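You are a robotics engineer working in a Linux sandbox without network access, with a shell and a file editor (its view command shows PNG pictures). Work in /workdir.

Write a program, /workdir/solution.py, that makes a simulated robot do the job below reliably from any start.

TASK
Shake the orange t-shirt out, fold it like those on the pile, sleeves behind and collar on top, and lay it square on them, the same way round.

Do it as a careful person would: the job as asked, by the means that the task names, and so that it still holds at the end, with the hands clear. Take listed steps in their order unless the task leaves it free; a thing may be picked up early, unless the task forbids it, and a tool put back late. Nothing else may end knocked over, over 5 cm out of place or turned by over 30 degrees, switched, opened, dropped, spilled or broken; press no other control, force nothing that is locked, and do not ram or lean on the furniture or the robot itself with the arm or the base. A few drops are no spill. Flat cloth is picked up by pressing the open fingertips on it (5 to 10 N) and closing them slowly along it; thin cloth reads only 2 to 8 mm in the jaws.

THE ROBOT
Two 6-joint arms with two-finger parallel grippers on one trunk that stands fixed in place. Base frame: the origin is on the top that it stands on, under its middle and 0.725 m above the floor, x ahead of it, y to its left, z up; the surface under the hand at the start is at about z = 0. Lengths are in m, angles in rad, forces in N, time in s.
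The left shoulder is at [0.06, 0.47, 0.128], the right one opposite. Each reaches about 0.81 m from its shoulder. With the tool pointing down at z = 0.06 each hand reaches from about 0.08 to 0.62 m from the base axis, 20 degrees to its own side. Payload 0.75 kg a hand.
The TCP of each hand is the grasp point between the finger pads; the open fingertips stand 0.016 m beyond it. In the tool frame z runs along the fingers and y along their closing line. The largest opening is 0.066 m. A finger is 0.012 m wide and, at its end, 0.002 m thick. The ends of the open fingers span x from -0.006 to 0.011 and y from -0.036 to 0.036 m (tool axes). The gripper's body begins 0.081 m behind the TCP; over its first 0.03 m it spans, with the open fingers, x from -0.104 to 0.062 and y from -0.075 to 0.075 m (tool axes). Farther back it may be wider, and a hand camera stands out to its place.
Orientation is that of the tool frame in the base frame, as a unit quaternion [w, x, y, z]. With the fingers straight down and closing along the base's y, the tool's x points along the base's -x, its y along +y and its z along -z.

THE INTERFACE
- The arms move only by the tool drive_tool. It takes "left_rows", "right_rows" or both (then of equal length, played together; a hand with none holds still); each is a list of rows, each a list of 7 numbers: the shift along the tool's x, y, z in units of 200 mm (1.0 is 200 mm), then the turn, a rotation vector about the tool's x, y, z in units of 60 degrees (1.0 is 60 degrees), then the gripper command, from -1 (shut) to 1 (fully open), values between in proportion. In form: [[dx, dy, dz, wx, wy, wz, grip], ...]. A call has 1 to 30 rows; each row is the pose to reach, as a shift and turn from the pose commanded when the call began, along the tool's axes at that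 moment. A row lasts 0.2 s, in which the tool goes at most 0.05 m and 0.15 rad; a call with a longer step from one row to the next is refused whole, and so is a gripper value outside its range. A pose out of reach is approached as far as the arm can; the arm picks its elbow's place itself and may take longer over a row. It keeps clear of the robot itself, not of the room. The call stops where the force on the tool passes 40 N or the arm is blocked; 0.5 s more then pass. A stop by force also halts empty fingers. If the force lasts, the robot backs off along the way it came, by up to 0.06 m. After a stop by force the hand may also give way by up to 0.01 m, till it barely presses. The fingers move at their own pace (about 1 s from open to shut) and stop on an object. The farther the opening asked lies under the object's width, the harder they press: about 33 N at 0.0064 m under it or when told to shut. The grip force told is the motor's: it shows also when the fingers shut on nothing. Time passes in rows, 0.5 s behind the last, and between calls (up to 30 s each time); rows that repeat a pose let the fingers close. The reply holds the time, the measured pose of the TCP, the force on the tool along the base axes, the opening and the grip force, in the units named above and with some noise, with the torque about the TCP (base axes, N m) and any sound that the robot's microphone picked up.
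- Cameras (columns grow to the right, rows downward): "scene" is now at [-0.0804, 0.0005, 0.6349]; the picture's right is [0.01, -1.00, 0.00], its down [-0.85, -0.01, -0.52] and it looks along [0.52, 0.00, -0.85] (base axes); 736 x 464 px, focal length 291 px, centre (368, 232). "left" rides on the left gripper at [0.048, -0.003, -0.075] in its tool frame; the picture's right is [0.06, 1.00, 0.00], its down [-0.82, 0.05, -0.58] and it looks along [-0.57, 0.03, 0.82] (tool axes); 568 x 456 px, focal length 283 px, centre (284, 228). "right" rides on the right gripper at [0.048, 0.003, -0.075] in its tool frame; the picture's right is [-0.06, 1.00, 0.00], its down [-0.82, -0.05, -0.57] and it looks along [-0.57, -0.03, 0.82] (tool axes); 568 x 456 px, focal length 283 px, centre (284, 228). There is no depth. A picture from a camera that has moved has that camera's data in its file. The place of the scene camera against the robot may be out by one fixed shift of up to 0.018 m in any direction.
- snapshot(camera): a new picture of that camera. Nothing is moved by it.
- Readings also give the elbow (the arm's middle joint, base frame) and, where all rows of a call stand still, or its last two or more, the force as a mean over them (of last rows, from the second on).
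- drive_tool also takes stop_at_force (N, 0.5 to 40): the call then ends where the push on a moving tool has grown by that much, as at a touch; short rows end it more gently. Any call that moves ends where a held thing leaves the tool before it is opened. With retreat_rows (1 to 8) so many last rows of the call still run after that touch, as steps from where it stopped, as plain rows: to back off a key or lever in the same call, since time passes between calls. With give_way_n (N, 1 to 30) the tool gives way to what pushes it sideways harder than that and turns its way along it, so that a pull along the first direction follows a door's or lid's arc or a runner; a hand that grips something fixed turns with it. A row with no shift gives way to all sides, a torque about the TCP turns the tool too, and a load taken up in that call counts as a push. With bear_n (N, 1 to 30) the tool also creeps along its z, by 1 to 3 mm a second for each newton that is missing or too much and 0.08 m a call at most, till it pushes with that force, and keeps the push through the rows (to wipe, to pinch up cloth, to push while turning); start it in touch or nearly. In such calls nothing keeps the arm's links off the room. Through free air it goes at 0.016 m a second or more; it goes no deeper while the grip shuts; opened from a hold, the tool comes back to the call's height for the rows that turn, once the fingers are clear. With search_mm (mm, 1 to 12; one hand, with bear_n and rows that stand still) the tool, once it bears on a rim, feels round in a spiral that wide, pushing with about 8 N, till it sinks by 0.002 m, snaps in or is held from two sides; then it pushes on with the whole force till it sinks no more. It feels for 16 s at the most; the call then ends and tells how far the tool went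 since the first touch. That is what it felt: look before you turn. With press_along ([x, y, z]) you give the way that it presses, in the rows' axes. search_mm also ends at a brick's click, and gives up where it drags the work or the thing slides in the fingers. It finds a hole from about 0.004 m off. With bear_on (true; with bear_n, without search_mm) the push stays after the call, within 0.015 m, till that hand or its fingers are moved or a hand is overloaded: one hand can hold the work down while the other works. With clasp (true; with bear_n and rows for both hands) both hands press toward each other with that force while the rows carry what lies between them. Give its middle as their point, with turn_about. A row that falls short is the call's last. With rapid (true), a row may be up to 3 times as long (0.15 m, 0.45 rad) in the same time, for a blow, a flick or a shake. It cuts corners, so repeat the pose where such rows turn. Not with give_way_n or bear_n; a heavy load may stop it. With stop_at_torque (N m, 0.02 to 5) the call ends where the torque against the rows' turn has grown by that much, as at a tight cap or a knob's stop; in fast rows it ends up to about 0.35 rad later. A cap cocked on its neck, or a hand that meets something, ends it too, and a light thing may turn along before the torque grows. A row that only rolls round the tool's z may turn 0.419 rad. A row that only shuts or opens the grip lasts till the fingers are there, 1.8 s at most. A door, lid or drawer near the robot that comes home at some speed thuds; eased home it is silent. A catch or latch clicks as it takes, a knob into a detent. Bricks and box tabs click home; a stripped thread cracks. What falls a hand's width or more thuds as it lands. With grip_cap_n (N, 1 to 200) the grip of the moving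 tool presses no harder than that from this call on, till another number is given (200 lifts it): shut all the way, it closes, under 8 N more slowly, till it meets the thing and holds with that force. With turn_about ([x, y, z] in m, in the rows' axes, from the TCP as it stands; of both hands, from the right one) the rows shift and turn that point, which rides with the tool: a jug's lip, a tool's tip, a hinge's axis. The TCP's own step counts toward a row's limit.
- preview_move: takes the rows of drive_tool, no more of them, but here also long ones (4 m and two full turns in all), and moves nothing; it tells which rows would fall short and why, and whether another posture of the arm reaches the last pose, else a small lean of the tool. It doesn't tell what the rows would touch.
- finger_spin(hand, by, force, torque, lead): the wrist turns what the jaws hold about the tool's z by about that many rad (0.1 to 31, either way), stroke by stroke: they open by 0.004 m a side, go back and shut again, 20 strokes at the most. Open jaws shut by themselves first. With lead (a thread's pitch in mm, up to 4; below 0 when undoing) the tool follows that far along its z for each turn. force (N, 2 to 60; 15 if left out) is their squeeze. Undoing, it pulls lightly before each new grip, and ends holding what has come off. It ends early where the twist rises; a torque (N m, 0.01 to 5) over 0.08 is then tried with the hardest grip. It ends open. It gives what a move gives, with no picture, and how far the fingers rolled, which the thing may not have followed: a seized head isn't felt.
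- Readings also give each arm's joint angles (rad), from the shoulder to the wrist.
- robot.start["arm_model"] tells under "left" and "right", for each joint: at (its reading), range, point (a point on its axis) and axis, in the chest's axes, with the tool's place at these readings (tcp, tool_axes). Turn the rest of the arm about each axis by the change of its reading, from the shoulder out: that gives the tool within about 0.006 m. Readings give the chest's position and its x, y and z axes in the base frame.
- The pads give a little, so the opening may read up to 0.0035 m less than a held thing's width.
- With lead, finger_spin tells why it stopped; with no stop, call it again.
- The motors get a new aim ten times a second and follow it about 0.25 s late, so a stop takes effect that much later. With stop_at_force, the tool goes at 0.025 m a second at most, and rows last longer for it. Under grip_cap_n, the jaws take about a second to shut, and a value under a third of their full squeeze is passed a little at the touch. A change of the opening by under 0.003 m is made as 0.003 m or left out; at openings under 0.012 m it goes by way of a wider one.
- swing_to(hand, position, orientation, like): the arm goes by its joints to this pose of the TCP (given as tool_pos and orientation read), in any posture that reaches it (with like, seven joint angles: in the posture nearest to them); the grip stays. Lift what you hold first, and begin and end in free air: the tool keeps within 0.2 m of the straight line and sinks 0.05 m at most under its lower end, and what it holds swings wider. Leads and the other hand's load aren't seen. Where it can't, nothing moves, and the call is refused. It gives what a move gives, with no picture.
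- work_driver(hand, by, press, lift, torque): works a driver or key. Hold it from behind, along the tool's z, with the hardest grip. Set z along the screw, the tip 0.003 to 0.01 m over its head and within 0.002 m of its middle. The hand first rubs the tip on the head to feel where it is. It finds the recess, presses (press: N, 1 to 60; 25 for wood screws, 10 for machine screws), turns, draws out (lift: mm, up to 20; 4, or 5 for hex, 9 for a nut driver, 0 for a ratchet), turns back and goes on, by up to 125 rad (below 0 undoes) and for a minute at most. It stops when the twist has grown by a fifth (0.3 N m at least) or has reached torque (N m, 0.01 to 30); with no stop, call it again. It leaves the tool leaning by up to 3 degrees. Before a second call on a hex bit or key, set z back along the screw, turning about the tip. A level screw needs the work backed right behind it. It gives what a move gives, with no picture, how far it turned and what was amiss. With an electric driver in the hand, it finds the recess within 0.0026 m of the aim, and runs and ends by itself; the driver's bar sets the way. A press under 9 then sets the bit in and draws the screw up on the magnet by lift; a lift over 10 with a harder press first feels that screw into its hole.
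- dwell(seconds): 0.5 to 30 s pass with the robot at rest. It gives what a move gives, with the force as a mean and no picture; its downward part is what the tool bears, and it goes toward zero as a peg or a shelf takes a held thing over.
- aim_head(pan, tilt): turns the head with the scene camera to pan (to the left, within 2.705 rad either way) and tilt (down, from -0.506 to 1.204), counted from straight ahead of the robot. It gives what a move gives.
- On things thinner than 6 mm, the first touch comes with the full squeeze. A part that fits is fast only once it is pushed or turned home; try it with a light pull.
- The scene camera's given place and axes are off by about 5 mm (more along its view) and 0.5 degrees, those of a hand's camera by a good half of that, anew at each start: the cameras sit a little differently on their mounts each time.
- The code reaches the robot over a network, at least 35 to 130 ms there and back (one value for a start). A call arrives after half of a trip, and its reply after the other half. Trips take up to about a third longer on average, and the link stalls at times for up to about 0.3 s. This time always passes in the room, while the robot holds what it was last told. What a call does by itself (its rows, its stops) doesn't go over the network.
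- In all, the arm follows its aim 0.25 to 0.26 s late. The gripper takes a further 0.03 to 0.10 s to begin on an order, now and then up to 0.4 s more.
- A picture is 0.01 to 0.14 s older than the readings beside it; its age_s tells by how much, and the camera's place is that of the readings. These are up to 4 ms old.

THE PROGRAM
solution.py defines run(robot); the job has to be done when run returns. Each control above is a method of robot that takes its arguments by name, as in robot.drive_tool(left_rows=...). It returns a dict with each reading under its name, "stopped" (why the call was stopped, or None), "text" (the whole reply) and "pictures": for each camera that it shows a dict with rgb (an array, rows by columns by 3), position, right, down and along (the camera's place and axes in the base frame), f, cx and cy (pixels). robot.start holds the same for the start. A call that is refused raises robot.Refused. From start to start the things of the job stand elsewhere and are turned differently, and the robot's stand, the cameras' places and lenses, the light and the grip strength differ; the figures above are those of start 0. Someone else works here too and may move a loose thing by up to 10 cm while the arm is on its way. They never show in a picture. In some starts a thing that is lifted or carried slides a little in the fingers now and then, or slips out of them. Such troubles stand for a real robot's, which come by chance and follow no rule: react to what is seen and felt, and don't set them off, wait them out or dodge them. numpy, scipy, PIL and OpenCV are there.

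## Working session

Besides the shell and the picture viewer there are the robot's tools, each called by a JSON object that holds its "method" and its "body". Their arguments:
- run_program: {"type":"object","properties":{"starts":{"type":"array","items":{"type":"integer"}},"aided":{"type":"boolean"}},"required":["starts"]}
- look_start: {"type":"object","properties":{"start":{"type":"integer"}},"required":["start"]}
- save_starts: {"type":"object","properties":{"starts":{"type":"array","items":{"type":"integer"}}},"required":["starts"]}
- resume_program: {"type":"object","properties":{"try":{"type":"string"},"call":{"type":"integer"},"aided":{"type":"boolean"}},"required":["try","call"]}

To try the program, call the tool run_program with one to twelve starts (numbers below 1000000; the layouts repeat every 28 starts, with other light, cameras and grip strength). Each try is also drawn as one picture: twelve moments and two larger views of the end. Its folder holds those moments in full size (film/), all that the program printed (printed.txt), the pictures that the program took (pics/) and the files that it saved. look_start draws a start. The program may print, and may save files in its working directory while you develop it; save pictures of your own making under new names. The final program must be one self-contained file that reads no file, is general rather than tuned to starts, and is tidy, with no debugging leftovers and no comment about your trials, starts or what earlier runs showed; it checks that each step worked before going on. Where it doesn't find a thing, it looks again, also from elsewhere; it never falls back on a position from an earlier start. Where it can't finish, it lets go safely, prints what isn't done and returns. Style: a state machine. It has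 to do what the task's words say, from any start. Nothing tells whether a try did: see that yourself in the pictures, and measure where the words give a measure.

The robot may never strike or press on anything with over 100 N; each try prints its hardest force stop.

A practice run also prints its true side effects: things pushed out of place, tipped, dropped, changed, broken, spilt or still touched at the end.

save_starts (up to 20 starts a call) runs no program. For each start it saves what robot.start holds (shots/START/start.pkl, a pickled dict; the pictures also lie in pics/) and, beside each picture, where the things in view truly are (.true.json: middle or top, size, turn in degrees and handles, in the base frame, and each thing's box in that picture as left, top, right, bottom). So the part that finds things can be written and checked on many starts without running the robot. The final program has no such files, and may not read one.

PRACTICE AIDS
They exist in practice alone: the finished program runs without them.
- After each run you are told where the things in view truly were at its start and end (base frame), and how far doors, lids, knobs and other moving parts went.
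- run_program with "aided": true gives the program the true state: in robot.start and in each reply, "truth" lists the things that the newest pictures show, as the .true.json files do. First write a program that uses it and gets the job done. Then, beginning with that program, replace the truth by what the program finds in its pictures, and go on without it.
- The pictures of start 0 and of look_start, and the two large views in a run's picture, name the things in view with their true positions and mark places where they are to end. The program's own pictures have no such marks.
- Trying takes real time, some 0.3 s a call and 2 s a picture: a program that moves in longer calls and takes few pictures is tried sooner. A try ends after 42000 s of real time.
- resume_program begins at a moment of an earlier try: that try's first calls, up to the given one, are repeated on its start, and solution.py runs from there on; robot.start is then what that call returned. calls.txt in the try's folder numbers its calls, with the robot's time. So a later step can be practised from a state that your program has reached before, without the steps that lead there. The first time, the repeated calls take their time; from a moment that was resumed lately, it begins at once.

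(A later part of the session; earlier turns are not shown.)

```bash
cd /workdir; sed -n 520,1000p solution.py
```

```text
    if len(rays) < 100:
        return np.zeros(2)
    likely = np.array([0.012, 0.012, 0.006, 0.06, 0.06, 0.06])
    q = np.zeros(6)
    for blur in (0.008, 0.002):
        q = least_squares(lambda q: np.append(np.arcsinh(shape.depth(hits(q)) / blur) * math.sqrt(40 / len(rays)), q / likely),
                          q, x_scale=likely, max_nfev=30).x
    fitting = np.mean(abs(shape.depth(hits(q))) < 0.003)
    return q[:2] * (fitting > 0.6 and np.linalg.norm(q[:2]) < 0.03)


# ---------------------------------------------------------------- the job

R = math.radians
SHOULDER_HOLD = 0.087   # the holds for the side fold lie this far from the shirt's middle
HEM_HOLD = 0.071
SLEEVE_SPAN = 0.445     # spans between the fingertips that leave the cloth just taut
DIAGONAL_SPAN = 0.384
HELD_LENGTH = 0.362
LAY_LINE = R(70)        # bearing of the line between the hands when the collar is laid out
STRIP = Frame(np.array([0.234, -0.004]), R(62))     # where the shirt is folded to a strip; s runs toward the hem
STRIP_WIDTH = 0.162     # less than the pile's, for the side folds open a little when they are let go and when they hang
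STRIP_INSET = 0.041     # the holds at the strip's middle lie this far inside its edges
STRIP_HEIGHTS = (0.004, 0.012)  # heights between which the cloth's outline lies
PACKET_HEIGHTS = (0.046, 0.066)
NECK_PARALLAX = 0.004           # on the pile the collar stands a little higher and so seems to lie farther right
ALIKE = (0.0, -math.pi)         # the twist that has both hands face the same way, so that they fit close together
PINCH_LEANS = (0.68, -0.03)     # how far the left and the right hand then lean toward the other
DRAPE_LEANS = (0.75, -0.05)
PARKED = {h: pose_for(h, [0.2, SIDE[h] * 0.4, 0.24]) for h in HANDS}
HEAD_AIMS = ((0.1, 1.08), (-0.4, 0.95), (0.7, 0.95))
BOTH_PLIES = 0.0031     # the jaws read this much or more on the front and the back of the shirt together
WITH_FLAP = 0.0048      # and this much with a side that is folded under them
FULL_HANG = 0.58        # from this height the shirt hangs clear of the table by any hold
MOST_REPEATS = 2
MOST_TROUBLES = 12
NEAT = 0.019            # a shirt with no greater flaw than this is let go at once
TOLERANCE = 0.025
FUSSY_TIME = 450        # so long a doubtful fold is reason enough to begin anew
PATIENCE = 720          # and so long any real trouble is


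def far_tip(points, way, radius):
    """A spot just inside the cloth's farthest corner along a way."""
    if not len(points):
        raise Trouble('the shirt is not in view')
    tip = points[np.argmax(points @ way)]
    return points[np.linalg.norm(points - tip, axis=1) < radius].mean(0)


def pinch_pose(hand, xy, heading=None):
    return pose_for(hand, at(xy, TIP + 0.009), heading, level=True)


def abreast(frame, span, s, z, inward, lean=0.0):
    """Both hands side by side across a frame, their jaws closing along it."""
    return stretched(frame.xy(0, s), frame.yaw + math.pi / 2, span, z, inward, lean * direction(frame.yaw), ALIKE)


def find_shoulder(shape):
    """The shirt's frame by its near shoulder and cuff, or by its collar if that lies flat too; None if neither does."""
    sleeve = shape.match([SHOULDER_LINE, CUFF_LINE], LAY_LINE + R(142), R(27), near=(0.15, 0.05), within=0.08)
    collar = shape.match([NECK_LINE, SHOULDER_LINE], sleeve.frame.yaw, R(8), near=sleeve.frame.xy(0.051, -0.023), within=0.025)
    if collar.quality > 0.94 and abs(collar.frame.yaw - sleeve.frame.yaw) < R(9):
        return collar.frame
    return sleeve.frame if sleeve.quality > 0.87 and sleeve.frame.yaw < LAY_LINE + R(168) else None


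def neck_offset(shape, frame, s):
    """How far to the right of a frame's middle line the neck lies, at the end that is near s."""
    neck = shape.match([NECK_LINE], frame.yaw + math.pi, R(15), near=frame.xy(0, s), within=0.05)
    return frame.local(neck.frame.origin)[0]


def expect(holds, otherwise):
    if not holds:
        raise Trouble(otherwise)


class Job:
    """The state machine: each state does one step, checks it and returns the next state."""

    def __init__(self, robot):
        self.robot = robot
        self.arms = Arms(robot)
        self.camera_shift = None
        self.pile = None
        self.hangs = []             # the hands and heights that the shirt is still to hang from
        self.turn_heights = None    # of the hem and the shoulder where the side fold turns back
        self.strip = None
        self.span = None            # between the holds on the strip
        self.aim = None             # the frame that the shirt is drawn along on the pile
        self.repeats = 0
        self.troubles = 0

    def step(self, state):
        """Runs one state and gives the next."""
        try:
            following = state()
        except (Trouble, self.robot.Refused) as trouble:
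            print(f'{state.__name__}: {trouble}')
            self.troubles += 1
            if state == self.give_up:
                self.arms.set_jaws(0.04, *HANDS)
                return None
            following = self.recover if self.within(PATIENCE) else self.give_up
        self.repeats = self.repeats + 1 if following == state else 0
        return following

    def within(self, seconds):
        return self.arms.reading['clock'] - self.robot.start['clock'] < seconds and self.troubles < MOST_TROUBLES

    def begin_from(self, hand, *heights):
        """Begins to sort the shirt out from this hand's hold; the hands take turns to hang it from these heights."""
        expect(self.within(PATIENCE), 'there is no time to begin anew')
        self.hangs = list(zip((hand, OTHER[hand], hand), heights))
        return self.find_tips

    def again(self, state, why):
        """The same step once more, with the holds as they are."""
        expect(self.repeats < MOST_REPEATS, why)
        print(f'{state.__name__}: {why}; once more')
        return state

    # ---- looking

    def look(self):
        picture = self.robot.snapshot(camera='scene')['pictures']['scene']
        if self.camera_shift is None:
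            self.camera_shift = camera_error(picture)
        return View(dict(picture, position=picture['position'] + self.camera_shift))

    def aim_head(self, pan, tilt):
        self.robot.aim_head(pan=pan, tilt=tilt)

    def search(self, find, what):
        """Looks for a thing; where it does not show, again with the hands out of the way and to either side."""
        found = find(self.look())
        if found is None:
            self.arms.move(speed=0.4, **PARKED)
            for aim in HEAD_AIMS:
                if found is None:
                    self.aim_head(*aim)
                    found = find(self.look())
            self.aim_head(*HEAD_AIMS[0])
        expect(found is not None, f'{what} is not to be seen within reach')
        return found

    def pile_gap(self, xy):
        beyond = abs(self.pile.frame.local(xy)) - (self.pile.width / 2, self.pile.length / 2)
        return np.linalg.norm(np.maximum(beyond, 0), axis=-1)

    def find_middle(self, view):
        """A spot well inside the cloth and near its middle, off the pile if there is one."""
        shape = Silhouette(view, [0.04])
        points = shape.points[shape.depth(shape.points) > 0.025]
        points = points[(abs(np.linalg.norm(points, axis=1) - 0.35) < 0.25) & (self.pile.frame.local(points)[:, 0] < 0.07)]
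        if not len(points):
            return None
        on_pile = self.pile_gap(points) < 0.04
        return points[np.argmin(np.linalg.norm(points - shape.points.mean(0), axis=1) + on_pile)]

    def measure_packet(self, view):
        """The shirt on the pile: how far it lies off, how much too wide it is, its worst flaw and how it fills its box."""
        pile = self.pile
        shape = Silhouette(view, PACKET_HEIGHTS)
        expect(len(shape.points), 'the shirt is not in view')
        expect(view.shows_print(pile.frame, (-0.04, 0.08), 0.065), 'the front is not on top')
        astray = self.pile_gap(cell_to_xy(*np.nonzero(view.pile_mask()))) > 0.025
        expect(np.sum(astray) * MAP_STEP ** 2 < 0.001, 'the pile has been moved')
        box = np.percentile(pile.frame.local(shape.points), [0.1, 99.9], axis=0)
        (left, near), (right, far) = box - np.outer((-0.5, 0.5), (pile.width, pile.length + 0.012))
        middle, neck = (left + right) / 2, neck_offset(shape, pile.frame, -pile.length / 2) - NECK_PARALLAX
        flaw = np.abs([left, right, right - left, near, far, neck - middle, 0.8 * neck]).max()
        fill = len(shape.points) * MAP_STEP ** 2 / np.prod(box[1] - box[0])
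        return Packet(np.array([(2 * middle + neck) / 3, near]), right - left, flaw, fill)

    # ---- handling

    def sighted(self, hand, pose, shape):
        """The pose corrected by what the hand's own camera shows of the shirt's outline from just above it."""
        self.arms.move(speed=0.2, **{hand: [pose.moved(at(-0.01 * direction(pose.heading), 0.035))] * 2})
        picture = self.robot.snapshot(camera=hand)['pictures'][hand]
        return pose.moved(-at(hand_error(picture, self.arms.measured(hand).tips(), shape), 0.0))

    def take(self, poses, opening=0.04, shape=None):
        """Pinches the cloth up at these poses, exactly if its shape is given, and makes sure that each hand holds it."""
        arms = self.arms
        expect(all(self.pile_gap(q.p) > 0.022 for q in poses.values()), 'the spot to pinch is too near the pile')
        arms.move(speed=0.45, opening=dict.fromkeys(poses, opening),
                  **{h: [arms.raised(h, 0.07 * (arms.pose[h].p[2] < 0.09)), q.moved(0.06 * UP)] for h, q in poses.items()})
        if shape:
            poses = {h: self.sighted(h, q, shape) for h, q in poses.items()}
        arms.move(speed=0.2, **poses)
        arms.pinch(list(poses), 6.0)
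        for hand, pose in poses.items():
            inward = 0.006 * direction(pose.heading) if shape else 0.01 * unit(arms.pose[OTHER[hand]].p - pose.p)
            for _ in range(2):
                if not arms.holds(hand) or (shape and arms.width(hand) < BOTH_PLIES):
                    pose = pose.moved(at(inward, 0.0))
                    arms.move(speed=0.2, opening={hand: opening + 0.008}, **{hand: [pose.moved(0.02 * UP)] * 5 + [pose]})
                    arms.pinch([hand], 8.0)
        self.expect_hold(*poses)

    def expect_hold(self, *hands):
        for hand in hands:
            expect(self.arms.holds(hand), f'the {hand} hand holds nothing')

    def let_go(self, *hands, opening=0.04, shift=(0.0, 0.0), to=PARKED):
        arms = self.arms
        arms.move(speed=0.4, opening=dict.fromkeys(hands, opening), jaws_first=True,
                  **{h: [arms.raised(h, 0.012, shift), arms.raised(h, 0.1 * (arms.pose[h].p[2] < 0.2), shift), to[h]]
                     for h in hands})

    def shake_out(self, poses, times):
        """Lifts the shirt to these poses and shakes it."""
        rise = 0.11 * min(self.arms.pose[h].p[2] < 0.2 for h in poses)
        self.arms.move(speed=0.4, **through({h: self.arms.raised(h, rise) for h in poses}, poses))
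        self.arms.shake(list(poses), -0.1 * UP, times)
        self.expect_hold(*poses)

    def over_pile(self, s, z, lean=0.0):
        return abreast(self.aim, self.span, s, z, DRAPE_LEANS, lean)

    # ---- states

    def survey(self):
        self.aim_head(*HEAD_AIMS[0])
        self.pile = self.search(find_pile, 'the pile')
        return self.pick_up

    def pick_up(self):
        """Takes the shirt by its middle, however it lies."""
        arms = self.arms
        middle = self.search(self.find_middle, 'the shirt')
        hand = 'left' if middle[1] > 0.4 * middle[0] - 0.2 else 'right'
        height = 0.058 if self.pile_gap(middle) > 0.02 else PILE_HEIGHT + 0.026
        arms.move(speed=0.55, opening={hand: 0.042}, **{**PARKED, hand: pose_for(hand, at(middle, height + 0.072))})
        arms.move(**{hand: pose_for(hand, at(middle, height))})
        arms.set_jaws(0.0, hand)
        if not arms.holds(hand):
            self.take({hand: pinch_pose(hand, middle)})
        return self.begin_from(hand, 0.42, FULL_HANG)

    def find_tips(self):
        """Lets the shirt hang, lays it out in a line and takes its far end with the free hand."""
        arms = self.arms
        hand, height = self.hangs.pop(0)
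        free, side = OTHER[hand], SIDE[hand]
        low = {h: arms.pose[h].p[2] < 0.15 for h in HANDS}
        aside = (0.0, -0.08 * side * (abs(arms.pose[free].p[1]) < 0.35))
        arms.move(speed=0.45, opening={free: 0.04}, jaws_first=True,
                  **{hand: [arms.raised(hand, 0.12 * low[hand]), pose_for(hand, [0.21, -side * 0.04, height])],
                     free: [arms.raised(free, 0.1 * low[free], aside), PARKED[free]]})
        arms.shake([hand], -0.12 * UP, 2)
        length = self.look().hanging_length(arms.measured(hand).p)
        if length == 0:
            arms.set_jaws(0.04, hand)
        self.expect_hold(hand)
        end = [0.21, side * 0.27, np.clip(length - 0.22, 0.06, height - 0.245)]
        arms.move(speed=0.3, **{hand: [pose_for(hand, [0.21, -side * 0.06, min(height, length + 0.03)]),
                                       pose_for(hand, end, lean=(0.0, -0.35 * side * (end[2] < 0.2)))]})
        self.expect_hold(hand)
        self.take({free: pinch_pose(free, far_tip(self.look().cloth_points(), [0, -side], 0.03))})
        return self.find_tips if self.hangs else self.spread

    def spread(self):
        """Shakes the shirt out between its two tips and lays it down to see what they are."""
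        self.arms.move(speed=0.4, **stretched([0.3, 0.085], R(90), 0.44, 0.39, 0.6))
        self.arms.shake(HANDS, -0.12 * UP, 2)
        self.expect_hold(*HANDS)
        self.arms.move(speed=0.3, **through(stretched([0.42, 0.125], R(95), 0.434, 0.327, 0.6),
                                            stretched([0.16, 0.085], R(91), 0.41, 0.115, 0.4),
                                            stretched([0.145, 0.085], R(89), 0.42, 0.025, 0.3)))
        self.expect_hold(*HANDS)
        out, across = (self.look().cloth_points() - (0.145, 0.085)).T
        left, right = (np.max(out[abs(across - k) < 0.02], initial=0.0) for k in (0.105, -0.105))
        if min(left, right) > 0.235:
            return self.lay_by_sleeves
        return self.take_sleeve if left > right else self.take_collar

    def take_sleeve(self):
        """The right hand has a sleeve and the left the hem: the left changes to the other sleeve."""
        self.let_go('left', opening=0.035)
        cuff = far_tip(self.look().cloth_points(), direction(R(28)), 0.045)
        self.take({'left': pinch_pose('left', cuff, R(-75))})
        return self.lay_by_sleeves

    def take_collar(self):
        """The left hand has the sleeve: a new hold at the collar brings the tips the other way round."""
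        self.let_go(*HANDS, opening=0.035)
        collar = Silhouette(self.look()).edge([0.145, 0.11], [1.0, 0.0]) - (0.03, 0.0)
        self.take({'right': pinch_pose('right', collar)})
        return self.begin_from('right', 0.46, FULL_HANG)

    def lay_by_sleeves(self):
        """Shakes the shirt out by its sleeves and draws it toward the robot, so that the hem lies flat."""
        span = min(SLEEVE_SPAN, self.arms.span() + 0.04)

        def line(out, z, inward):
            return stretched((0.41, 0.17) + out * direction(R(10)), R(100), span, z, inward)

        self.shake_out(line(-0.05, 0.41, 0.6), 2)
        self.arms.move(speed=0.3, **through(line(0.02, 0.325, 0.5), line(-0.09, 0.285, 0.4), line(-0.26, 0.165, 0.1)))
        self.expect_hold(*HANDS)
        return self.take_hem

    def take_hem(self):
        """The left hand changes from its sleeve to the hem, on the line of the first side fold."""
        self.arms.move(speed=0.45, opening={'left': 0.04}, jaws_first=True, left=pose_for('left', [0.14, 0.32, 0.28]))
        shape = Silhouette(self.look())
        corner, quality = shape.match([CORNER_LINE], R(200), R(22), near=(0.31, 0.25), within=0.09)
        expect(quality > 0.8 and abs(corner.yaw - R(200)) < R(22), 'no corner of the hem lies flat')
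        way = direction(corner.yaw)
        spot = shape.edge(corner.xy(HEM_HOLD, -0.35), -way) + 0.028 * way
        self.take({'left': pinch_pose('left', spot, corner.yaw - 2 * math.pi)}, shape=shape)
        return self.lay_by_diagonal

    def lay_by_diagonal(self):
        """Shakes the shirt out by the hem and the far sleeve and draws it away, so that the collar lies flat."""
        span, twist = min(DIAGONAL_SPAN, self.arms.span()), (R(-45), R(75 + 45 * self.repeats))
        ground = Frame(np.zeros(2), LAY_LINE)

        def line(out, z, inward):
            return stretched(ground.xy(out, 0.09), LAY_LINE, span, z, inward, twist=twist)

        self.shake_out(stretched(ground.xy(0.24, 0.15), LAY_LINE, 0.61 * span, 0.42, (0.3, 0.7), twist=twist, rise=0.71 * span), 3)
        self.shake_out(line(0.24, 0.44, 0.45), 2)
        self.arms.move(speed=0.3, **line(0.085, 0.365, 0.45))
        self.arms.move(speed=0.24, **through(line(0.085, 0.325, 0.4), line(0.17, 0.275, 0.35),
                                             line(0.28, 0.19, 0.3), line(0.4, 0.09, 0.2)))
        self.expect_hold(*HANDS)
        if not find_shoulder(Silhouette(self.look())) and not self.repeats:
            return self.again(self.lay_by_diagonal, 'the shoulder does not lie flat')
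        return self.take_shoulder

    def take_shoulder(self):
        """The right hand changes from its sleeve to the shoulder, on the line of the first side fold."""
        self.let_go('right', to={'right': pose_for('right', [0.22, -0.28, 0.2], R(45))})
        view = self.look()
        shape = Silhouette(view)
        yoke = find_shoulder(shape)
        expect(yoke, 'no shoulder lies flat')
        way = direction(yoke.yaw)
        spot = shape.edge(yoke.xy(SHOULDER_HOLD, -0.12), way) - 0.027 * way
        self.take({'right': pinch_pose('right', spot, yoke.yaw - math.pi - R(3))}, shape=shape)
        if not view.shows_print(yoke, (-0.21, -0.06), 0.004):
            print('take_shoulder: the back is on top; the shirt is taken the other way round')
            return self.begin_from('right', 0.52, FULL_HANG)
        self.turn_heights = np.full(2, STRIP_WIDTH + 0.015)
        return self.fold_sides

    def fold_sides(self):
        """Held along one fold line, the shirt is laid there and back, which puts both sides and sleeves under it."""
        back = -STRIP.axes()[0]
        turn, rise = self.turn_heights.mean(), self.turn_heights[0] - self.turn_heights[1]

        def line(near, z, inward=0.3, lean=0.0, rise=0.0):
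            leans = -lean * np.outer((0.35, 0.25), back)
            return stretched(STRIP.origin + near * back, STRIP.yaw, HELD_LENGTH, z, inward, leans, rise=rise)

        self.shake_out(stretched(STRIP.origin + 0.045, STRIP.yaw, HELD_LENGTH, 0.44, 0.45), 3)
        self.arms.move(speed=0.3, **line(0.075, 0.365, 0.4))
        self.arms.move(speed=0.2, **through(line(0.075, 0.335, 0.4), line(0.02, 0.3), line(-0.06, turn + 0.05, rise=0.6 * rise),
                                            line(-0.135, turn, rise=rise)))
        self.arms.move(speed=0.2, **through(line(-0.07, turn - 0.03, lean=0.4), line(-0.02, 0.087, (0.1, 0.3), 0.9),
                                            line(0.027, 0.04, (0.1, 0.3), 1.0), line(0.082, 0.019, (0.1, 0.3), 1.0)))
        self.expect_hold(*HANDS)
        view = self.look()
        widths = Silhouette(view, STRIP_HEIGHTS).band(Frame(STRIP.xy(0, 0.02), STRIP.yaw), 0.09).widths
        excess = np.polyval(np.polyfit(np.linspace(-0.07, 0.11, len(widths)), widths, 1), (0.15, -0.15)) - STRIP_WIDTH
        creases = view.creases(STRIP, (-0.02, 0.08), (-0.17, 0.0), 0.012)
        if self.repeats < MOST_REPEATS and (creases > 2.5e-4 or any(abs(excess) > (0.012, 0.008))):
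            self.turn_heights -= np.clip(0.7 * excess, -0.012, 0.012)
            return self.again(self.fold_sides, 'the sides are not folded evenly')
        expect((creases < 4e-4 and all(abs(excess) < 0.02)) or not self.within(PATIENCE), 'the sides do not fold evenly')
        self.let_go(*HANDS, opening=0.024, shift=0.018 * back)
        return self.check_strip

    def check_strip(self):
        """With the hands clear, judges the side folds and sees where the pile stands now."""
        view = self.look()
        self.pile = find_pile(view) or self.search(find_pile, 'the pile')
        shape = Silhouette(view, STRIP_HEIGHTS)
        strip = self.strip = shape.band(STRIP, 0.15)
        neck = neck_offset(shape, strip.frame, -strip.length / 2)
        creases = view.creases(strip.frame, (-0.08, 0.08), (-0.17, 0.18), 0.012)
        expect(0.405 < strip.length < 0.45 and strip.ragged < 0.025 and min(strip.widths) > 0.14, 'the sides are not folded in')
        neat = np.percentile(strip.widths, 75) < 0.179 and strip.ragged < 0.012 and abs(neck) < 0.017 and creases < 3.5e-4
        return self.take_corner if not neat and self.within(FUSSY_TIME) else self.take_strip

    def take_corner(self):
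        """Begins anew from the near corner of the strip's hem, a hold that brings the front on top again."""
        print('take_corner: the sides are not folded neatly; once more from the start')
        strip = self.strip
        corner = strip.frame.xy(0.016 - strip.widths[-1] / 2, strip.length / 2 - 0.028)
        self.take({'left': pinch_pose('left', corner, strip.frame.yaw - math.pi)})
        return self.begin_from('left', FULL_HANG, FULL_HANG)

    def take_strip(self):
        """Pinches the strip at its middle, through both of the sides that lie under it."""
        spot = Frame(self.strip.frame.xy(0, 0.005), self.strip.frame.yaw + R(0.5))
        span = np.clip(np.median(self.strip.widths) - 2 * STRIP_INSET, 0.075, 0.11)
        self.take(abreast(spot, span, 0.0, 0.012, PINCH_LEANS), 0.056)
        for _ in range(2):
            missed = [h for h in HANDS if self.arms.width(h) < WITH_FLAP]
            if missed:
                self.arms.move(speed=0.2, opening=dict.fromkeys(HANDS, 0.056), jaws_first=True,
                               **abreast(spot, span, 0.0, 0.04, PINCH_LEANS))
                spot = Frame(spot.xy(-0.006 * sum(SIDE[h] for h in missed), 0), spot.yaw)
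                span += 0.012 * len(missed)
                self.take(abreast(spot, span, 0.0, 0.012, PINCH_LEANS), 0.056)
        self.span = span + 0.01
        self.arms.move(speed=0.24, **abreast(spot, self.span, 0.0, 0.29, PINCH_LEANS))
        self.expect_hold(*HANDS)
        self.aim = Frame(self.pile.frame.xy(-0.002, -0.003), self.pile.frame.yaw)
        return self.drape

    def drape(self):
        """Draws the two hanging halves over the pile, from its near end to its far one, the collar's half on top."""
        arms, pile = self.arms, self.pile
        across = at(self.aim.axes()[0], 0.0)
        arms.move(speed=0.2, **self.over_pile(-0.145, 0.29))
        lean = -0.2
        for s, z, part in ((-0.135, 0.252, 0.0), (-0.065, 0.185, 0.25), (0.02, 0.112, 0.65), (0.088, 0.058, 1.0)):
            arms.follow(0.16, across, **self.over_pile(s, z, part * lean))
        self.expect_hold(*HANDS)
        packet = self.measure_packet(self.look())
        if packet.flaw > NEAT + 0.002 * self.repeats and packet.excess < 0.03 and self.repeats < MOST_REPEATS:
            arms.move(speed=0.2, **through(self.over_pile(0.05, 0.115, 0.7 * lean), self.over_pile(-0.02, 0.2, 0.3 * lean),
                                           self.over_pile(-0.1, 0.275)))
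            self.aim = Frame(self.aim.xy(np.clip(packet.offset * (-0.7, -0.5), -0.012, 0.012)), self.aim.yaw)
            return self.again(self.drape, 'the shirt does not lie square on the pile')
        allowed = TOLERANCE - 0.003 * self.within(FUSSY_TIME)
        expect(packet.flaw < allowed or not self.within(PATIENCE), 'the shirt does not lie neatly on the pile')
        self.let_go(*HANDS, opening=0.03, shift=0.025 * direction(pile.frame.yaw))
        return self.inspect

    def inspect(self):
        """With the hands clear, compares the shirt with the pile under it."""
        view = self.look()
        packet = self.measure_packet(view)
        creases = view.creases(self.pile.frame, (-0.085, 0.085), (-0.06, 0.1), 0.062)
        expect(packet.flaw < TOLERANCE + 0.002, 'the shirt does not lie square on the pile')
        expect(packet.fill > 0.79 and creases < 5e-4, 'the shirt does not lie smooth')
        print('The shirt is shaken out, folded and laid on the pile.')
        return None

    def recover(self):
        """Goes on from whatever hold is left, or picks the shirt up anew."""
        if self.pile is None:
            return self.survey
        holding = [h for h in HANDS if self.arms.holds(h)][:1]
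        self.let_go(*(h for h in HANDS if h not in holding))
        return self.begin_from(holding[0], FULL_HANG, FULL_HANG, FULL_HANG) if holding else self.pick_up

    def give_up(self):
        """Lays down what is still held and takes the hands away."""
        print('Not done: the shirt does not lie neatly folded on the pile.')
        for hand in HANDS:
            if self.arms.holds(hand) and not self.arms.holds(OTHER[hand]):
                self.arms.move(speed=0.3, **{OTHER[hand]: PARKED[OTHER[hand]],
                                             hand: [self.arms.raised(hand, 0.1), pose_for(hand, [0.22, SIDE[hand] * 0.05, 0.3]),
                                                    pose_for(hand, [0.22, SIDE[hand] * 0.12, 0.06])]})
            self.let_go(hand)
        return None


def run(robot):
    job = Job(robot)
    state = job.survey
    while state:
        state = job.step(state)
```

{"method": "run_program", "body": {"starts": [112,113,114,115,116,117,118,119,120,121,122,123]}}

```text
start 112: the program ran to its end; ended at 162 s after 81 calls; force stops 0; side effects: none; picture: runs/023_start112/film.png
truly, at the start (base frame, m): orange t-shirt middle [0.147, 0.124, 0.03], its own corners (two of the hem, then the upper outer ends) [[0.174, 0.148, 0.002], [0.219, 0.11, 0.002], [0.197, 0.145, 0.023], [0.129, 0.094, 0.001]], the middle of its top edge [0.184, 0.062, 0.003], 21% lying open
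truly, at the end (base frame, m): orange t-shirt middle [0.493, -0.126, 0.054], its own corners (two of the hem, then the upper outer ends) [[0.486, -0.212, 0.05], [0.413, -0.168, 0.048], [0.456, -0.197, 0.058], [0.463, -0.179, 0.051]], the middle of its top edge [0.418, -0.22, 0.043], 30% lying open; folded teal t-shirt middle [0.48, -0.131, 0.031], turned 136.0 degrees
fold_sides: the sides are not folded evenly; once more
The shirt is shaken out, folded and laid on the pile.

start 113: the program ran to its end; ended at 591 s after 289 calls; force stops 0; side effects: none; picture: runs/023_start113/film.png
truly, at the start (base frame, m): orange t-shirt middle [0.129, 0.221, 0.03], its own corners (two of the hem, then the upper outer ends) [[0.161, 0.238, 0.002], [0.197, 0.191, 0.002], [0.182, 0.231, 0.023], [0.105, 0.196, 0.001]], the middle of its top edge [0.152, 0.152, 0.003], 21% lying open
truly, at the end (base frame, m): orange t-shirt middle [0.483, -0.054, 0.055], its own corners (two of the hem, then the upper outer ends) [[0.435, -0.144, 0.047], [0.387, -0.075, 0.05], [0.475, -0.134, 0.063], [0.444, -0.039, 0.061]], the middle of its top edge [0.413, -0.138, 0.043], 29% lying open
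drape: the shirt does not lie neatly on the pile
take_shoulder: the back is on top; the shirt is taken the other way round
fold_sides: the sides are not folded evenly; once more
drape: the shirt does not lie neatly on the pile
fold_sides: the sides are not folded evenly; once more
fold_sides: the sides are not folded evenly; once more
The shirt is shaken out, folded and laid on the pile.

start 114: the program ran to its end; ended at 145 s after 75 calls; force stops 0; side effects: none; picture: runs/023_start114/film.png
truly, at the start (base frame, m): orange t-shirt middle [0.116, 0.174, 0.03], its own corners (two of the hem, then the upper outer ends) [[0.144, 0.197, 0.002], [0.188, 0.158, 0.002], [0.166, 0.194, 0.023], [0.097, 0.145, 0.001]], the middle of its top edge [0.151, 0.112, 0.003], 21% lying open
truly, at the end (base frame, m): orange t-shirt middle [0.481, -0.123, 0.056], its own corners (two of the hem, then the upper outer ends) [[0.463, -0.209, 0.051], [0.381, -0.15, 0.048], [0.465, -0.191, 0.07], [0.439, -0.155, 0.047]], the middle of its top edge [0.414, -0.208, 0.043], 28% lying open; folded teal t-shirt middle [0.48, -0.131, 0.031], turned 136.0 degrees
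The shirt is shaken out, folded and laid on the pile.

start 115: the program ran to its end; ended at 439 s after 223 calls; force stops 0; side effects: none; picture: runs/023_start115/film.png
truly, at the start (base frame, m): orange t-shirt middle [0.11, 0.153, 0.03], its own corners (two of the hem, then the upper outer ends) [[0.143, 0.17, 0.002], [0.178, 0.123, 0.002], [0.164, 0.162, 0.023], [0.087, 0.129, 0.001]], the middle of its top edge [0.132, 0.085, 0.003], 21% lying open
truly, at the end (base frame, m): orange t-shirt middle [0.484, -0.119, 0.057], its own corners (two of the hem, then the upper outer ends) [[0.44, -0.215, 0.046], [0.418, -0.141, 0.052], [0.432, -0.183, 0.047], [0.447, -0.143, 0.057]], the middle of its top edge [0.428, -0.218, 0.045], 28% lying open; folded teal t-shirt middle [0.48, -0.131, 0.031], turned 136.0 degrees
fold_sides: the sides are not folded evenly; once more
fold_sides: the sides are not folded evenly; once more
take_corner: the sides are not folded neatly; once more from the start
lay_by_diagonal: the shoulder does not lie flat; once more
take_shoulder: no shoulder lies flat
drape: the shirt does not lie square on the pile; once more
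drape: the shirt does not lie square on the pile; once more
The shirt is shaken out, folded and laid on the pile.

start 116: the program ran to its end; ended at 149 s after 75 calls; force stops 0; side effects: none; picture: runs/023_start116/film.png
truly, at the start (base frame, m): orange t-shirt middle [0.207, 0.193, 0.03], its own corners (two of the hem, then the upper outer ends) [[0.237, 0.215, 0.002], [0.278, 0.173, 0.002], [0.259, 0.21, 0.023], [0.187, 0.165, 0.001]], the middle of its top edge [0.239, 0.129, 0.003], 21% lying open
truly, at the end (base frame, m): orange t-shirt middle [0.49, -0.118, 0.056], its own corners (two of the hem, then the upper outer ends) [[0.471, -0.21, 0.046], [0.418, -0.132, 0.046], [0.458, -0.191, 0.057], [0.462, -0.131, 0.051]], the middle of its top edge [0.424, -0.211, 0.043], 29% lying open; folded teal t-shirt middle [0.48, -0.131, 0.031], turned 136.0 degrees
The shirt is shaken out, folded and laid on the pile.

start 117: the program ran to its end; ended at 151 s after 81 calls; force stops 0; side effects: none; picture: runs/023_start117/film.png
truly, at the start (base frame, m): orange t-shirt middle [0.163, 0.157, 0.03], its own corners (two of the hem, then the upper outer ends) [[0.197, 0.17, 0.002], [0.227, 0.119, 0.002], [0.218, 0.16, 0.023], [0.137, 0.135, 0.001]], the middle of its top edge [0.178, 0.086, 0.003], 21% lying open
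truly, at the end (base frame, m): orange t-shirt middle [0.49, -0.056, 0.056], its own corners (two of the hem, then the upper outer ends) [[0.462, -0.148, 0.052], [0.42, -0.1, 0.054], [0.476, -0.132, 0.063], [0.431, -0.089, 0.06]], the middle of its top edge [0.406, -0.128, 0.049], 27% lying open
fold_sides: the sides are not folded evenly; once more
The shirt is shaken out, folded and laid on the pile.

start 118: the program ran to its end; ended at 776 s after 375 calls; force stops 0; side effects: none; picture: runs/023_start118/film.png
truly, at the start (base frame, m): orange t-shirt middle [0.111, 0.254, 0.03], its own corners (two of the hem, then the upper outer ends) [[0.145, 0.269, 0.002], [0.178, 0.22, 0.002], [0.166, 0.26, 0.023], [0.087, 0.231, 0.001]], the middle of its top edge [0.13, 0.184, 0.003], 21% lying open
truly, at the end (base frame, m): orange t-shirt middle [0.268, -0.043, 0.018], its own corners (two of the hem, then the upper outer ends) [[0.383, 0.113, 0.001], [0.303, 0.078, 0.002], [0.174, -0.188, 0.006], [0.199, -0.065, 0.015]], the middle of its top edge [0.267, -0.165, 0.002], 34% lying open; folded teal t-shirt middle [0.445, -0.095, 0.031], turned 136.0 degrees
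inspect: the shirt does not lie smooth
take_hem: no corner of the hem lies flat
lay_by_diagonal: the shoulder does not lie flat; once more
take_shoulder: the back is on top; the shirt is taken the other way round
take_shoulder: the back is on top; the shirt is taken the other way round
take_shoulder: the back is on top; the shirt is taken the other way round
take_shoulder: the back is on top; the shirt is taken the other way round
take_shoulder: there is no time to begin anew
Not done: the shirt does not lie neatly folded on the pile.

start 119: the program ran to its end; ended at 346 s after 173 calls; force stops 0; side effects: none; picture: runs/023_start119/film.png
truly, at the start (base frame, m): orange t-shirt middle [0.164, 0.262, 0.03], its own corners (two of the hem, then the upper outer ends) [[0.201, 0.265, 0.002], [0.215, 0.208, 0.002], [0.217, 0.249, 0.023], [0.133, 0.248, 0.001]], the middle of its top edge [0.158, 0.19, 0.003], 21% lying open
truly, at the end (base frame, m): orange t-shirt middle [0.476, -0.051, 0.055], its own corners (two of the hem, then the upper outer ends) [[0.435, -0.152, 0.048], [0.38, -0.092, 0.048], [0.472, -0.125, 0.064], [0.446, -0.066, 0.057]], the middle of its top edge [0.411, -0.14, 0.044], 27% lying open
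drape: the shirt does not lie square on the pile; once more
drape: the shirt does not lie square on the pile; once more
drape: the shirt does not lie neatly on the pile
drape: the shirt does not lie square on the pile; once more
The shirt is shaken out, folded and laid on the pile.

start 120: the program ran to its end; ended at 622 s after 307 calls; force stops 0; side effects: none; picture: runs/023_start120/film.png
truly, at the start (base frame, m): orange t-shirt middle [0.129, 0.133, 0.03], its own corners (two of the hem, then the upper outer ends) [[0.165, 0.135, 0.002], [0.178, 0.077, 0.002], [0.181, 0.119, 0.023], [0.097, 0.12, 0.001]], the middle of its top edge [0.121, 0.061, 0.003], 21% lying open
truly, at the end (base frame, m): orange t-shirt middle [0.489, -0.123, 0.056], its own corners (two of the hem, then the upper outer ends) [[0.458, -0.208, 0.046], [0.42, -0.156, 0.056], [0.5, -0.185, 0.065], [0.448, -0.14, 0.064]], the middle of its top edge [0.407, -0.201, 0.043], 27% lying open; folded teal t-shirt middle [0.48, -0.131, 0.031], turned 136.0 degrees
fold_sides: the sides are not folded evenly; once more
fold_sides: the sides are not folded evenly; once more
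take_corner: the sides are not folded neatly; once more from the start
lay_by_diagonal: the shoulder does not lie flat; once more
take_shoulder: the back is on top; the shirt is taken the other way round
fold_sides: the sides are not folded evenly; once more
drape: the shirt does not lie square on the pile; once more
drape: the shirt does not lie square on the pile; once more
drape: the shirt does not lie neatly on the pile
fold_sides: the sides are not folded evenly; once more
The shirt is shaken out, folded and laid on the pile.

start 121: the program ran to its end; ended at 297 s after 146 calls; force stops 0; side effects: none; picture: runs/023_start121/film.png
truly, at the start (base frame, m): orange t-shirt middle [0.126, 0.233, 0.03], its own corners (two of the hem, then the upper outer ends) [[0.163, 0.235, 0.002], [0.175, 0.178, 0.002], [0.179, 0.219, 0.023], [0.094, 0.221, 0.001]], the middle of its top edge [0.118, 0.162, 0.003], 21% lying open
truly, at the end (base frame, m): orange t-shirt middle [0.491, -0.127, 0.057], its own corners (two of the hem, then the upper outer ends) [[0.45, -0.216, 0.048], [0.416, -0.146, 0.074], [0.464, -0.176, 0.065], [0.447, -0.156, 0.049]], the middle of its top edge [0.423, -0.201, 0.043], 27% lying open; folded teal t-shirt middle [0.48, -0.131, 0.031], turned 136.0 degrees
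take_hem: no corner of the hem lies flat
lay_by_diagonal: the shoulder does not lie flat; once more
The shirt is shaken out, folded and laid on the pile.

start 122: the program ran to its end; ended at 602 s after 301 calls; force stops 0; side effects: none; picture: runs/023_start122/film.png
truly, at the start (base frame, m): orange t-shirt middle [0.136, 0.215, 0.03], its own corners (two of the hem, then the upper outer ends) [[0.168, 0.232, 0.002], [0.203, 0.185, 0.002], [0.19, 0.225, 0.023], [0.112, 0.19, 0.001]], the middle of its top edge [0.158, 0.147, 0.003], 21% lying open
truly, at the end (base frame, m): orange t-shirt middle [0.493, -0.059, 0.056], its own corners (two of the hem, then the upper outer ends) [[0.468, -0.149, 0.046], [0.417, -0.103, 0.052], [0.446, -0.114, 0.063], [0.479, -0.1, 0.049]], the middle of its top edge [0.403, -0.136, 0.043], 29% lying open
drape: the shirt does not lie square on the pile; once more
drape: the shirt does not lie neatly on the pile
take_hem: no corner of the hem lies flat
fold_sides: the sides are not folded evenly; once more
drape: the shirt does not lie neatly on the pile
lay_by_diagonal: the shoulder does not lie flat; once more
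fold_sides: the sides are not folded evenly; once more
drape: the shirt does not lie square on the pile; once more
The shirt is shaken out, folded and laid on the pile.

start 123: the program ran to its end; ended at 455 s after 217 calls; force stops 0; side effects: none; picture: runs/023_start123/film.png
truly, at the start (base frame, m): orange t-shirt middle [0.133, 0.211, 0.03], its own corners (two of the hem, then the upper outer ends) [[0.163, 0.232, 0.002], [0.204, 0.19, 0.002], [0.185, 0.227, 0.023], [0.113, 0.184, 0.001]], the middle of its top edge [0.164, 0.146, 0.003], 21% lying open
truly, at the end (base frame, m): orange t-shirt middle [0.488, -0.047, 0.054], its own corners (two of the hem, then the upper outer ends) [[0.448, -0.143, 0.046], [0.391, -0.072, 0.047], [0.431, -0.109, 0.046], [0.463, -0.083, 0.047]], the middle of its top edge [0.42, -0.138, 0.043], 28% lying open
take_hem: no corner of the hem lies flat
drape: the shirt does not lie square on the pile; once more
drape: the shirt does not lie square on the pile; once more
drape: the shirt does not lie neatly on the pile
fold_sides: the sides are not folded evenly; once more
drape: the shirt does not lie square on the pile; once more
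The shirt is shaken out, folded and laid on the pile.
```

```bash
cd /workdir; ls runs/023_start112 runs/023_start112/film runs/023_start112/pics; cat dev/util.py; cat dev/endm.py | head -60; cat dev/fr.py | head -60
```

```text
runs/023_start112:
calls.txt
film
film.png
pics
printed.txt
solution.py

runs/023_start112/film:
00_0s.png
01_9s.png
02_23s.png
03_32s.png
04_50s.png
05_68s.png
06_82s.png
07_96s.png
08_117s.png
09_133s.png
10_157s.png
11_162s.png

runs/023_start112/pics:
000_left.json
000_left.png
000_right.json
000_right.png
000_scene.json
000_scene.png
002_scene.json
002_scene.png
003_scene.json
003_scene.png
010_scene.json
010_scene.png
012_scene.json
012_scene.png
020_scene.json
020_scene.png
022_scene.json
022_scene.png
031_scene.json
031_scene.png
033_scene.json
033_scene.png
043_scene.json
043_scene.png
046_left.json
046_left.png
058_scene.json
058_scene.png
060_scene.json
060_scene.png
063_right.json
063_right.png
073_scene.json
073_scene.png
080_scene.json
080_scene.png
082_scene.json
082_scene.png
094_scene.json
094_scene.png
096_scene.json
096_scene.png
import pickle, json, cv2, numpy as np
def loadpic(path):
    im=cv2.cvtColor(cv2.imread(path),cv2.COLOR_BGR2RGB)
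    j=json.load(open(path[:-4]+'.json'))
    p={k:(np.array(v) if isinstance(v,list) else v) for k,v in j.items()}
    p['rgb']=im
    return p
def proj(p,X):
    d=np.asarray(X,float)-p['position']
    z=d@p['along']
    return np.stack([p['cx']+p['f']*(d@p['right'])/z,p['cy']+p['f']*(d@p['down'])/z],-1),z
def unproj(p,uv,z=0):
    uv=np.asarray(uv,float)
    r=((uv[...,0:1]-p['cx'])*p['right']+(uv[...,1:2]-p['cy'])*p['down'])/p['f']+p['along']
    return p['position']+r*((z-p['position'][2])/r[...,2:3])
def top(p,z=0,x=(-0.3,0.8),y=(-0.7,0.7),res=0.002,grid=True):
    xs=np.arange(x[1],x[0],-res); ys=np.arange(y[1],y[0],-res)
    X=np.stack(np.broadcast_arrays(xs[:,None],ys[None,:],z),-1)
    uv,d=proj(p,X); uv[d<=0]=-10
    im=cv2.remap(p['rgb'],uv[...,0].astype('f4')-.5,uv[...,1].astype('f4')-.5,cv2.INTER_CUBIC)
    im=cv2.cvtColor(im,cv2.COLOR_RGB2BGR)
    if grid:
        o=im.copy()
        for g in np.arange(-1,1.01,0.1):
            r=int(round((x[1]-g)/res)); c=int(round((y[1]-g)/res))
            cv2.line(o,(0,r),(im.shape[1],r),(0,255,255),1); cv2.line(o,(c,0),(c,im.shape[0]),(0,255,255),1)
        im=cv2.addWeighted(im,.8,o,.2,0)
        for g in np.arange(-1,1.01,0.1):
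            r=int(round((x[1]-g)/res)); c=int(round((y[1]-g)/res))
            cv2.putText(im,f'{g:.1f}',(2,r),0,.4,(0,255,255),1); cv2.putText(im,f'{g:.1f}',(c,12),0,.4,(0,255,255),1)
    return im
"""endm.py run : end state in the pile's frame"""
import pickle,sys,glob,numpy as np,math
run=sys.argv[1]
for s in sorted(int(d.split('start')[1]) for d in glob.glob(f'/workdir/runs/{run}_start*')):
    try: rec=pickle.load(open(f'/workdir/runs/{run}_start{s}/rec.pkl','rb'))
    except Exception as e: print(s,e); continue
    T=[r[3]['truth'] for r in rec if r[0]=='snapshot' and r[1]['camera']=='scene' and r[3].get('truth')]
    if not T: continue
    teal=[x for t in T for x in t if 'teal' in x['name']][-1]; o=[x for x in T[-1] if 'orange' in x['name']][0]
    if len(sys.argv)>2: print(teal,o); break
    c=np.array(teal['centre'])[:2]; a=math.radians(46); A=np.array([[math.sin(a),-math.cos(a)],[math.cos(a),math.sin(a)]])
    L=lambda p:np.round(1000*np.append(A@(np.array(p[:2])-c),p[2:])).astype(int).tolist()
    print(s,'B,A,C,D',[L(p) for p in o['own_corners']],'neck',L(o['neck']),'box',[L(p)[:2] for p in o['corners']],'top',o.get('top_z'),o['lies_open'])
"""fr.py run tag frame [starts]: pictures rectified in the strip's or pile's frame"""
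from sh import *
import math
def rect(p,c,yaw,z,box,res):
    A=np.array([[math.sin(yaw),-math.cos(yaw)],[math.cos(yaw),math.sin(yaw)]])
    P=np.stack(np.meshgrid(np.arange(*box[0],res),np.arange(*box[1],res)[::-1]),-1)@A+c; P=np.dstack([P,np.full(P.shape[:2],z)])
    d=P-p['position']; zz=d@p['along']; u=p['cx']-.5+p['f']*(d@p['right'])/zz; v=p['cy']-.5+p['f']*(d@p['down'])/zz
    im=cv2.remap(cv2.cvtColor(p['rgb'],cv2.COLOR_RGB2BGR),u.astype('f4'),v.astype('f4'),cv2.INTER_CUBIC); return np.clip(im*(215/np.percentile(im,85)),0,255).astype('u1'),A
def grid(ims,cols):
    while len(ims)%cols: ims.append(ims[0]*0)
    cv2.imwrite('/workdir/dev/o.png',np.vstack([np.hstack(ims[i:i+cols]) for i in range(0,len(ims),cols)]))
if __name__=='__main__':
    run,tag,kind=sys.argv[1:4]; ims=[]
    S=[int(a) for a in sys.argv[4].split(',')] if len(sys.argv)>4 else sorted(int(d.split('start')[1]) for d in glob.glob(f'/workdir/runs/{run}_start*'))
    for s in S:
        L,cam=snaps(run,s)
        for t,f,T in ([L[-1]] if tag=='last' else [l for l in L if re.fullmatch(tag,l[0])]):
            p=load(f,cam); res=float(os.environ.get('RES',.001))
            if kind=='pile':
                teal=[x for l in L for x in (l[2] or []) if 'teal' in x['name']]
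                c=np.array(teal[-1]['centre'][:2]) if teal else np.array(eval(re.search(r'PILE (\[.*?\])',open(f'/workdir/runs/{run}_start{s}/log.txt').read())[1].replace('[ ','[').replace('  ',' ').replace(' ',',')))
                yaw=math.radians(46); z=.056; box=((-.165,.165),(-.165,.175)); r=(.0945,.1145)
            else: c=np.array([.218,-.018]); yaw=math.radians(62); z=.008; box=((-.15,.15),(-.28,.26)); r=(.086,.22)
            im,A=rect(p,c,yaw,z,box,res); q=lambda t,s_:(int((t-box[0][0])/res),int((box[1][1]-s_)/res))
            cv2.rectangle(im,q(-r[0],r[1]),q(r[0],-r[1]),(255,255,0),1); cv2.putText(im,f'{s} {t}',(10,22),0,.6,(255,0,255),2)
            o=[x for x in (T or []) if 'orange' in x['name']]
            if o and kind!='pile':
                l=lambda k:np.round(1000*A@(np.array(k[:2])-c)).astype(int).tolist()
                for k in o[0]['own_corners']+[o[0]['neck']]: cv2.circle(im,q(*(A@(np.array(k[:2])-c))),2,(255,255,0),-1)
                print(s,t,[l(k) for k in o[0]['own_corners']],l(o[0]['neck']),[l(k) for k in o[0]['corners']],o[0]['top_z'])
            ims.append(im)
    grid(ims,int(os.environ.get('COLS',6)))
```

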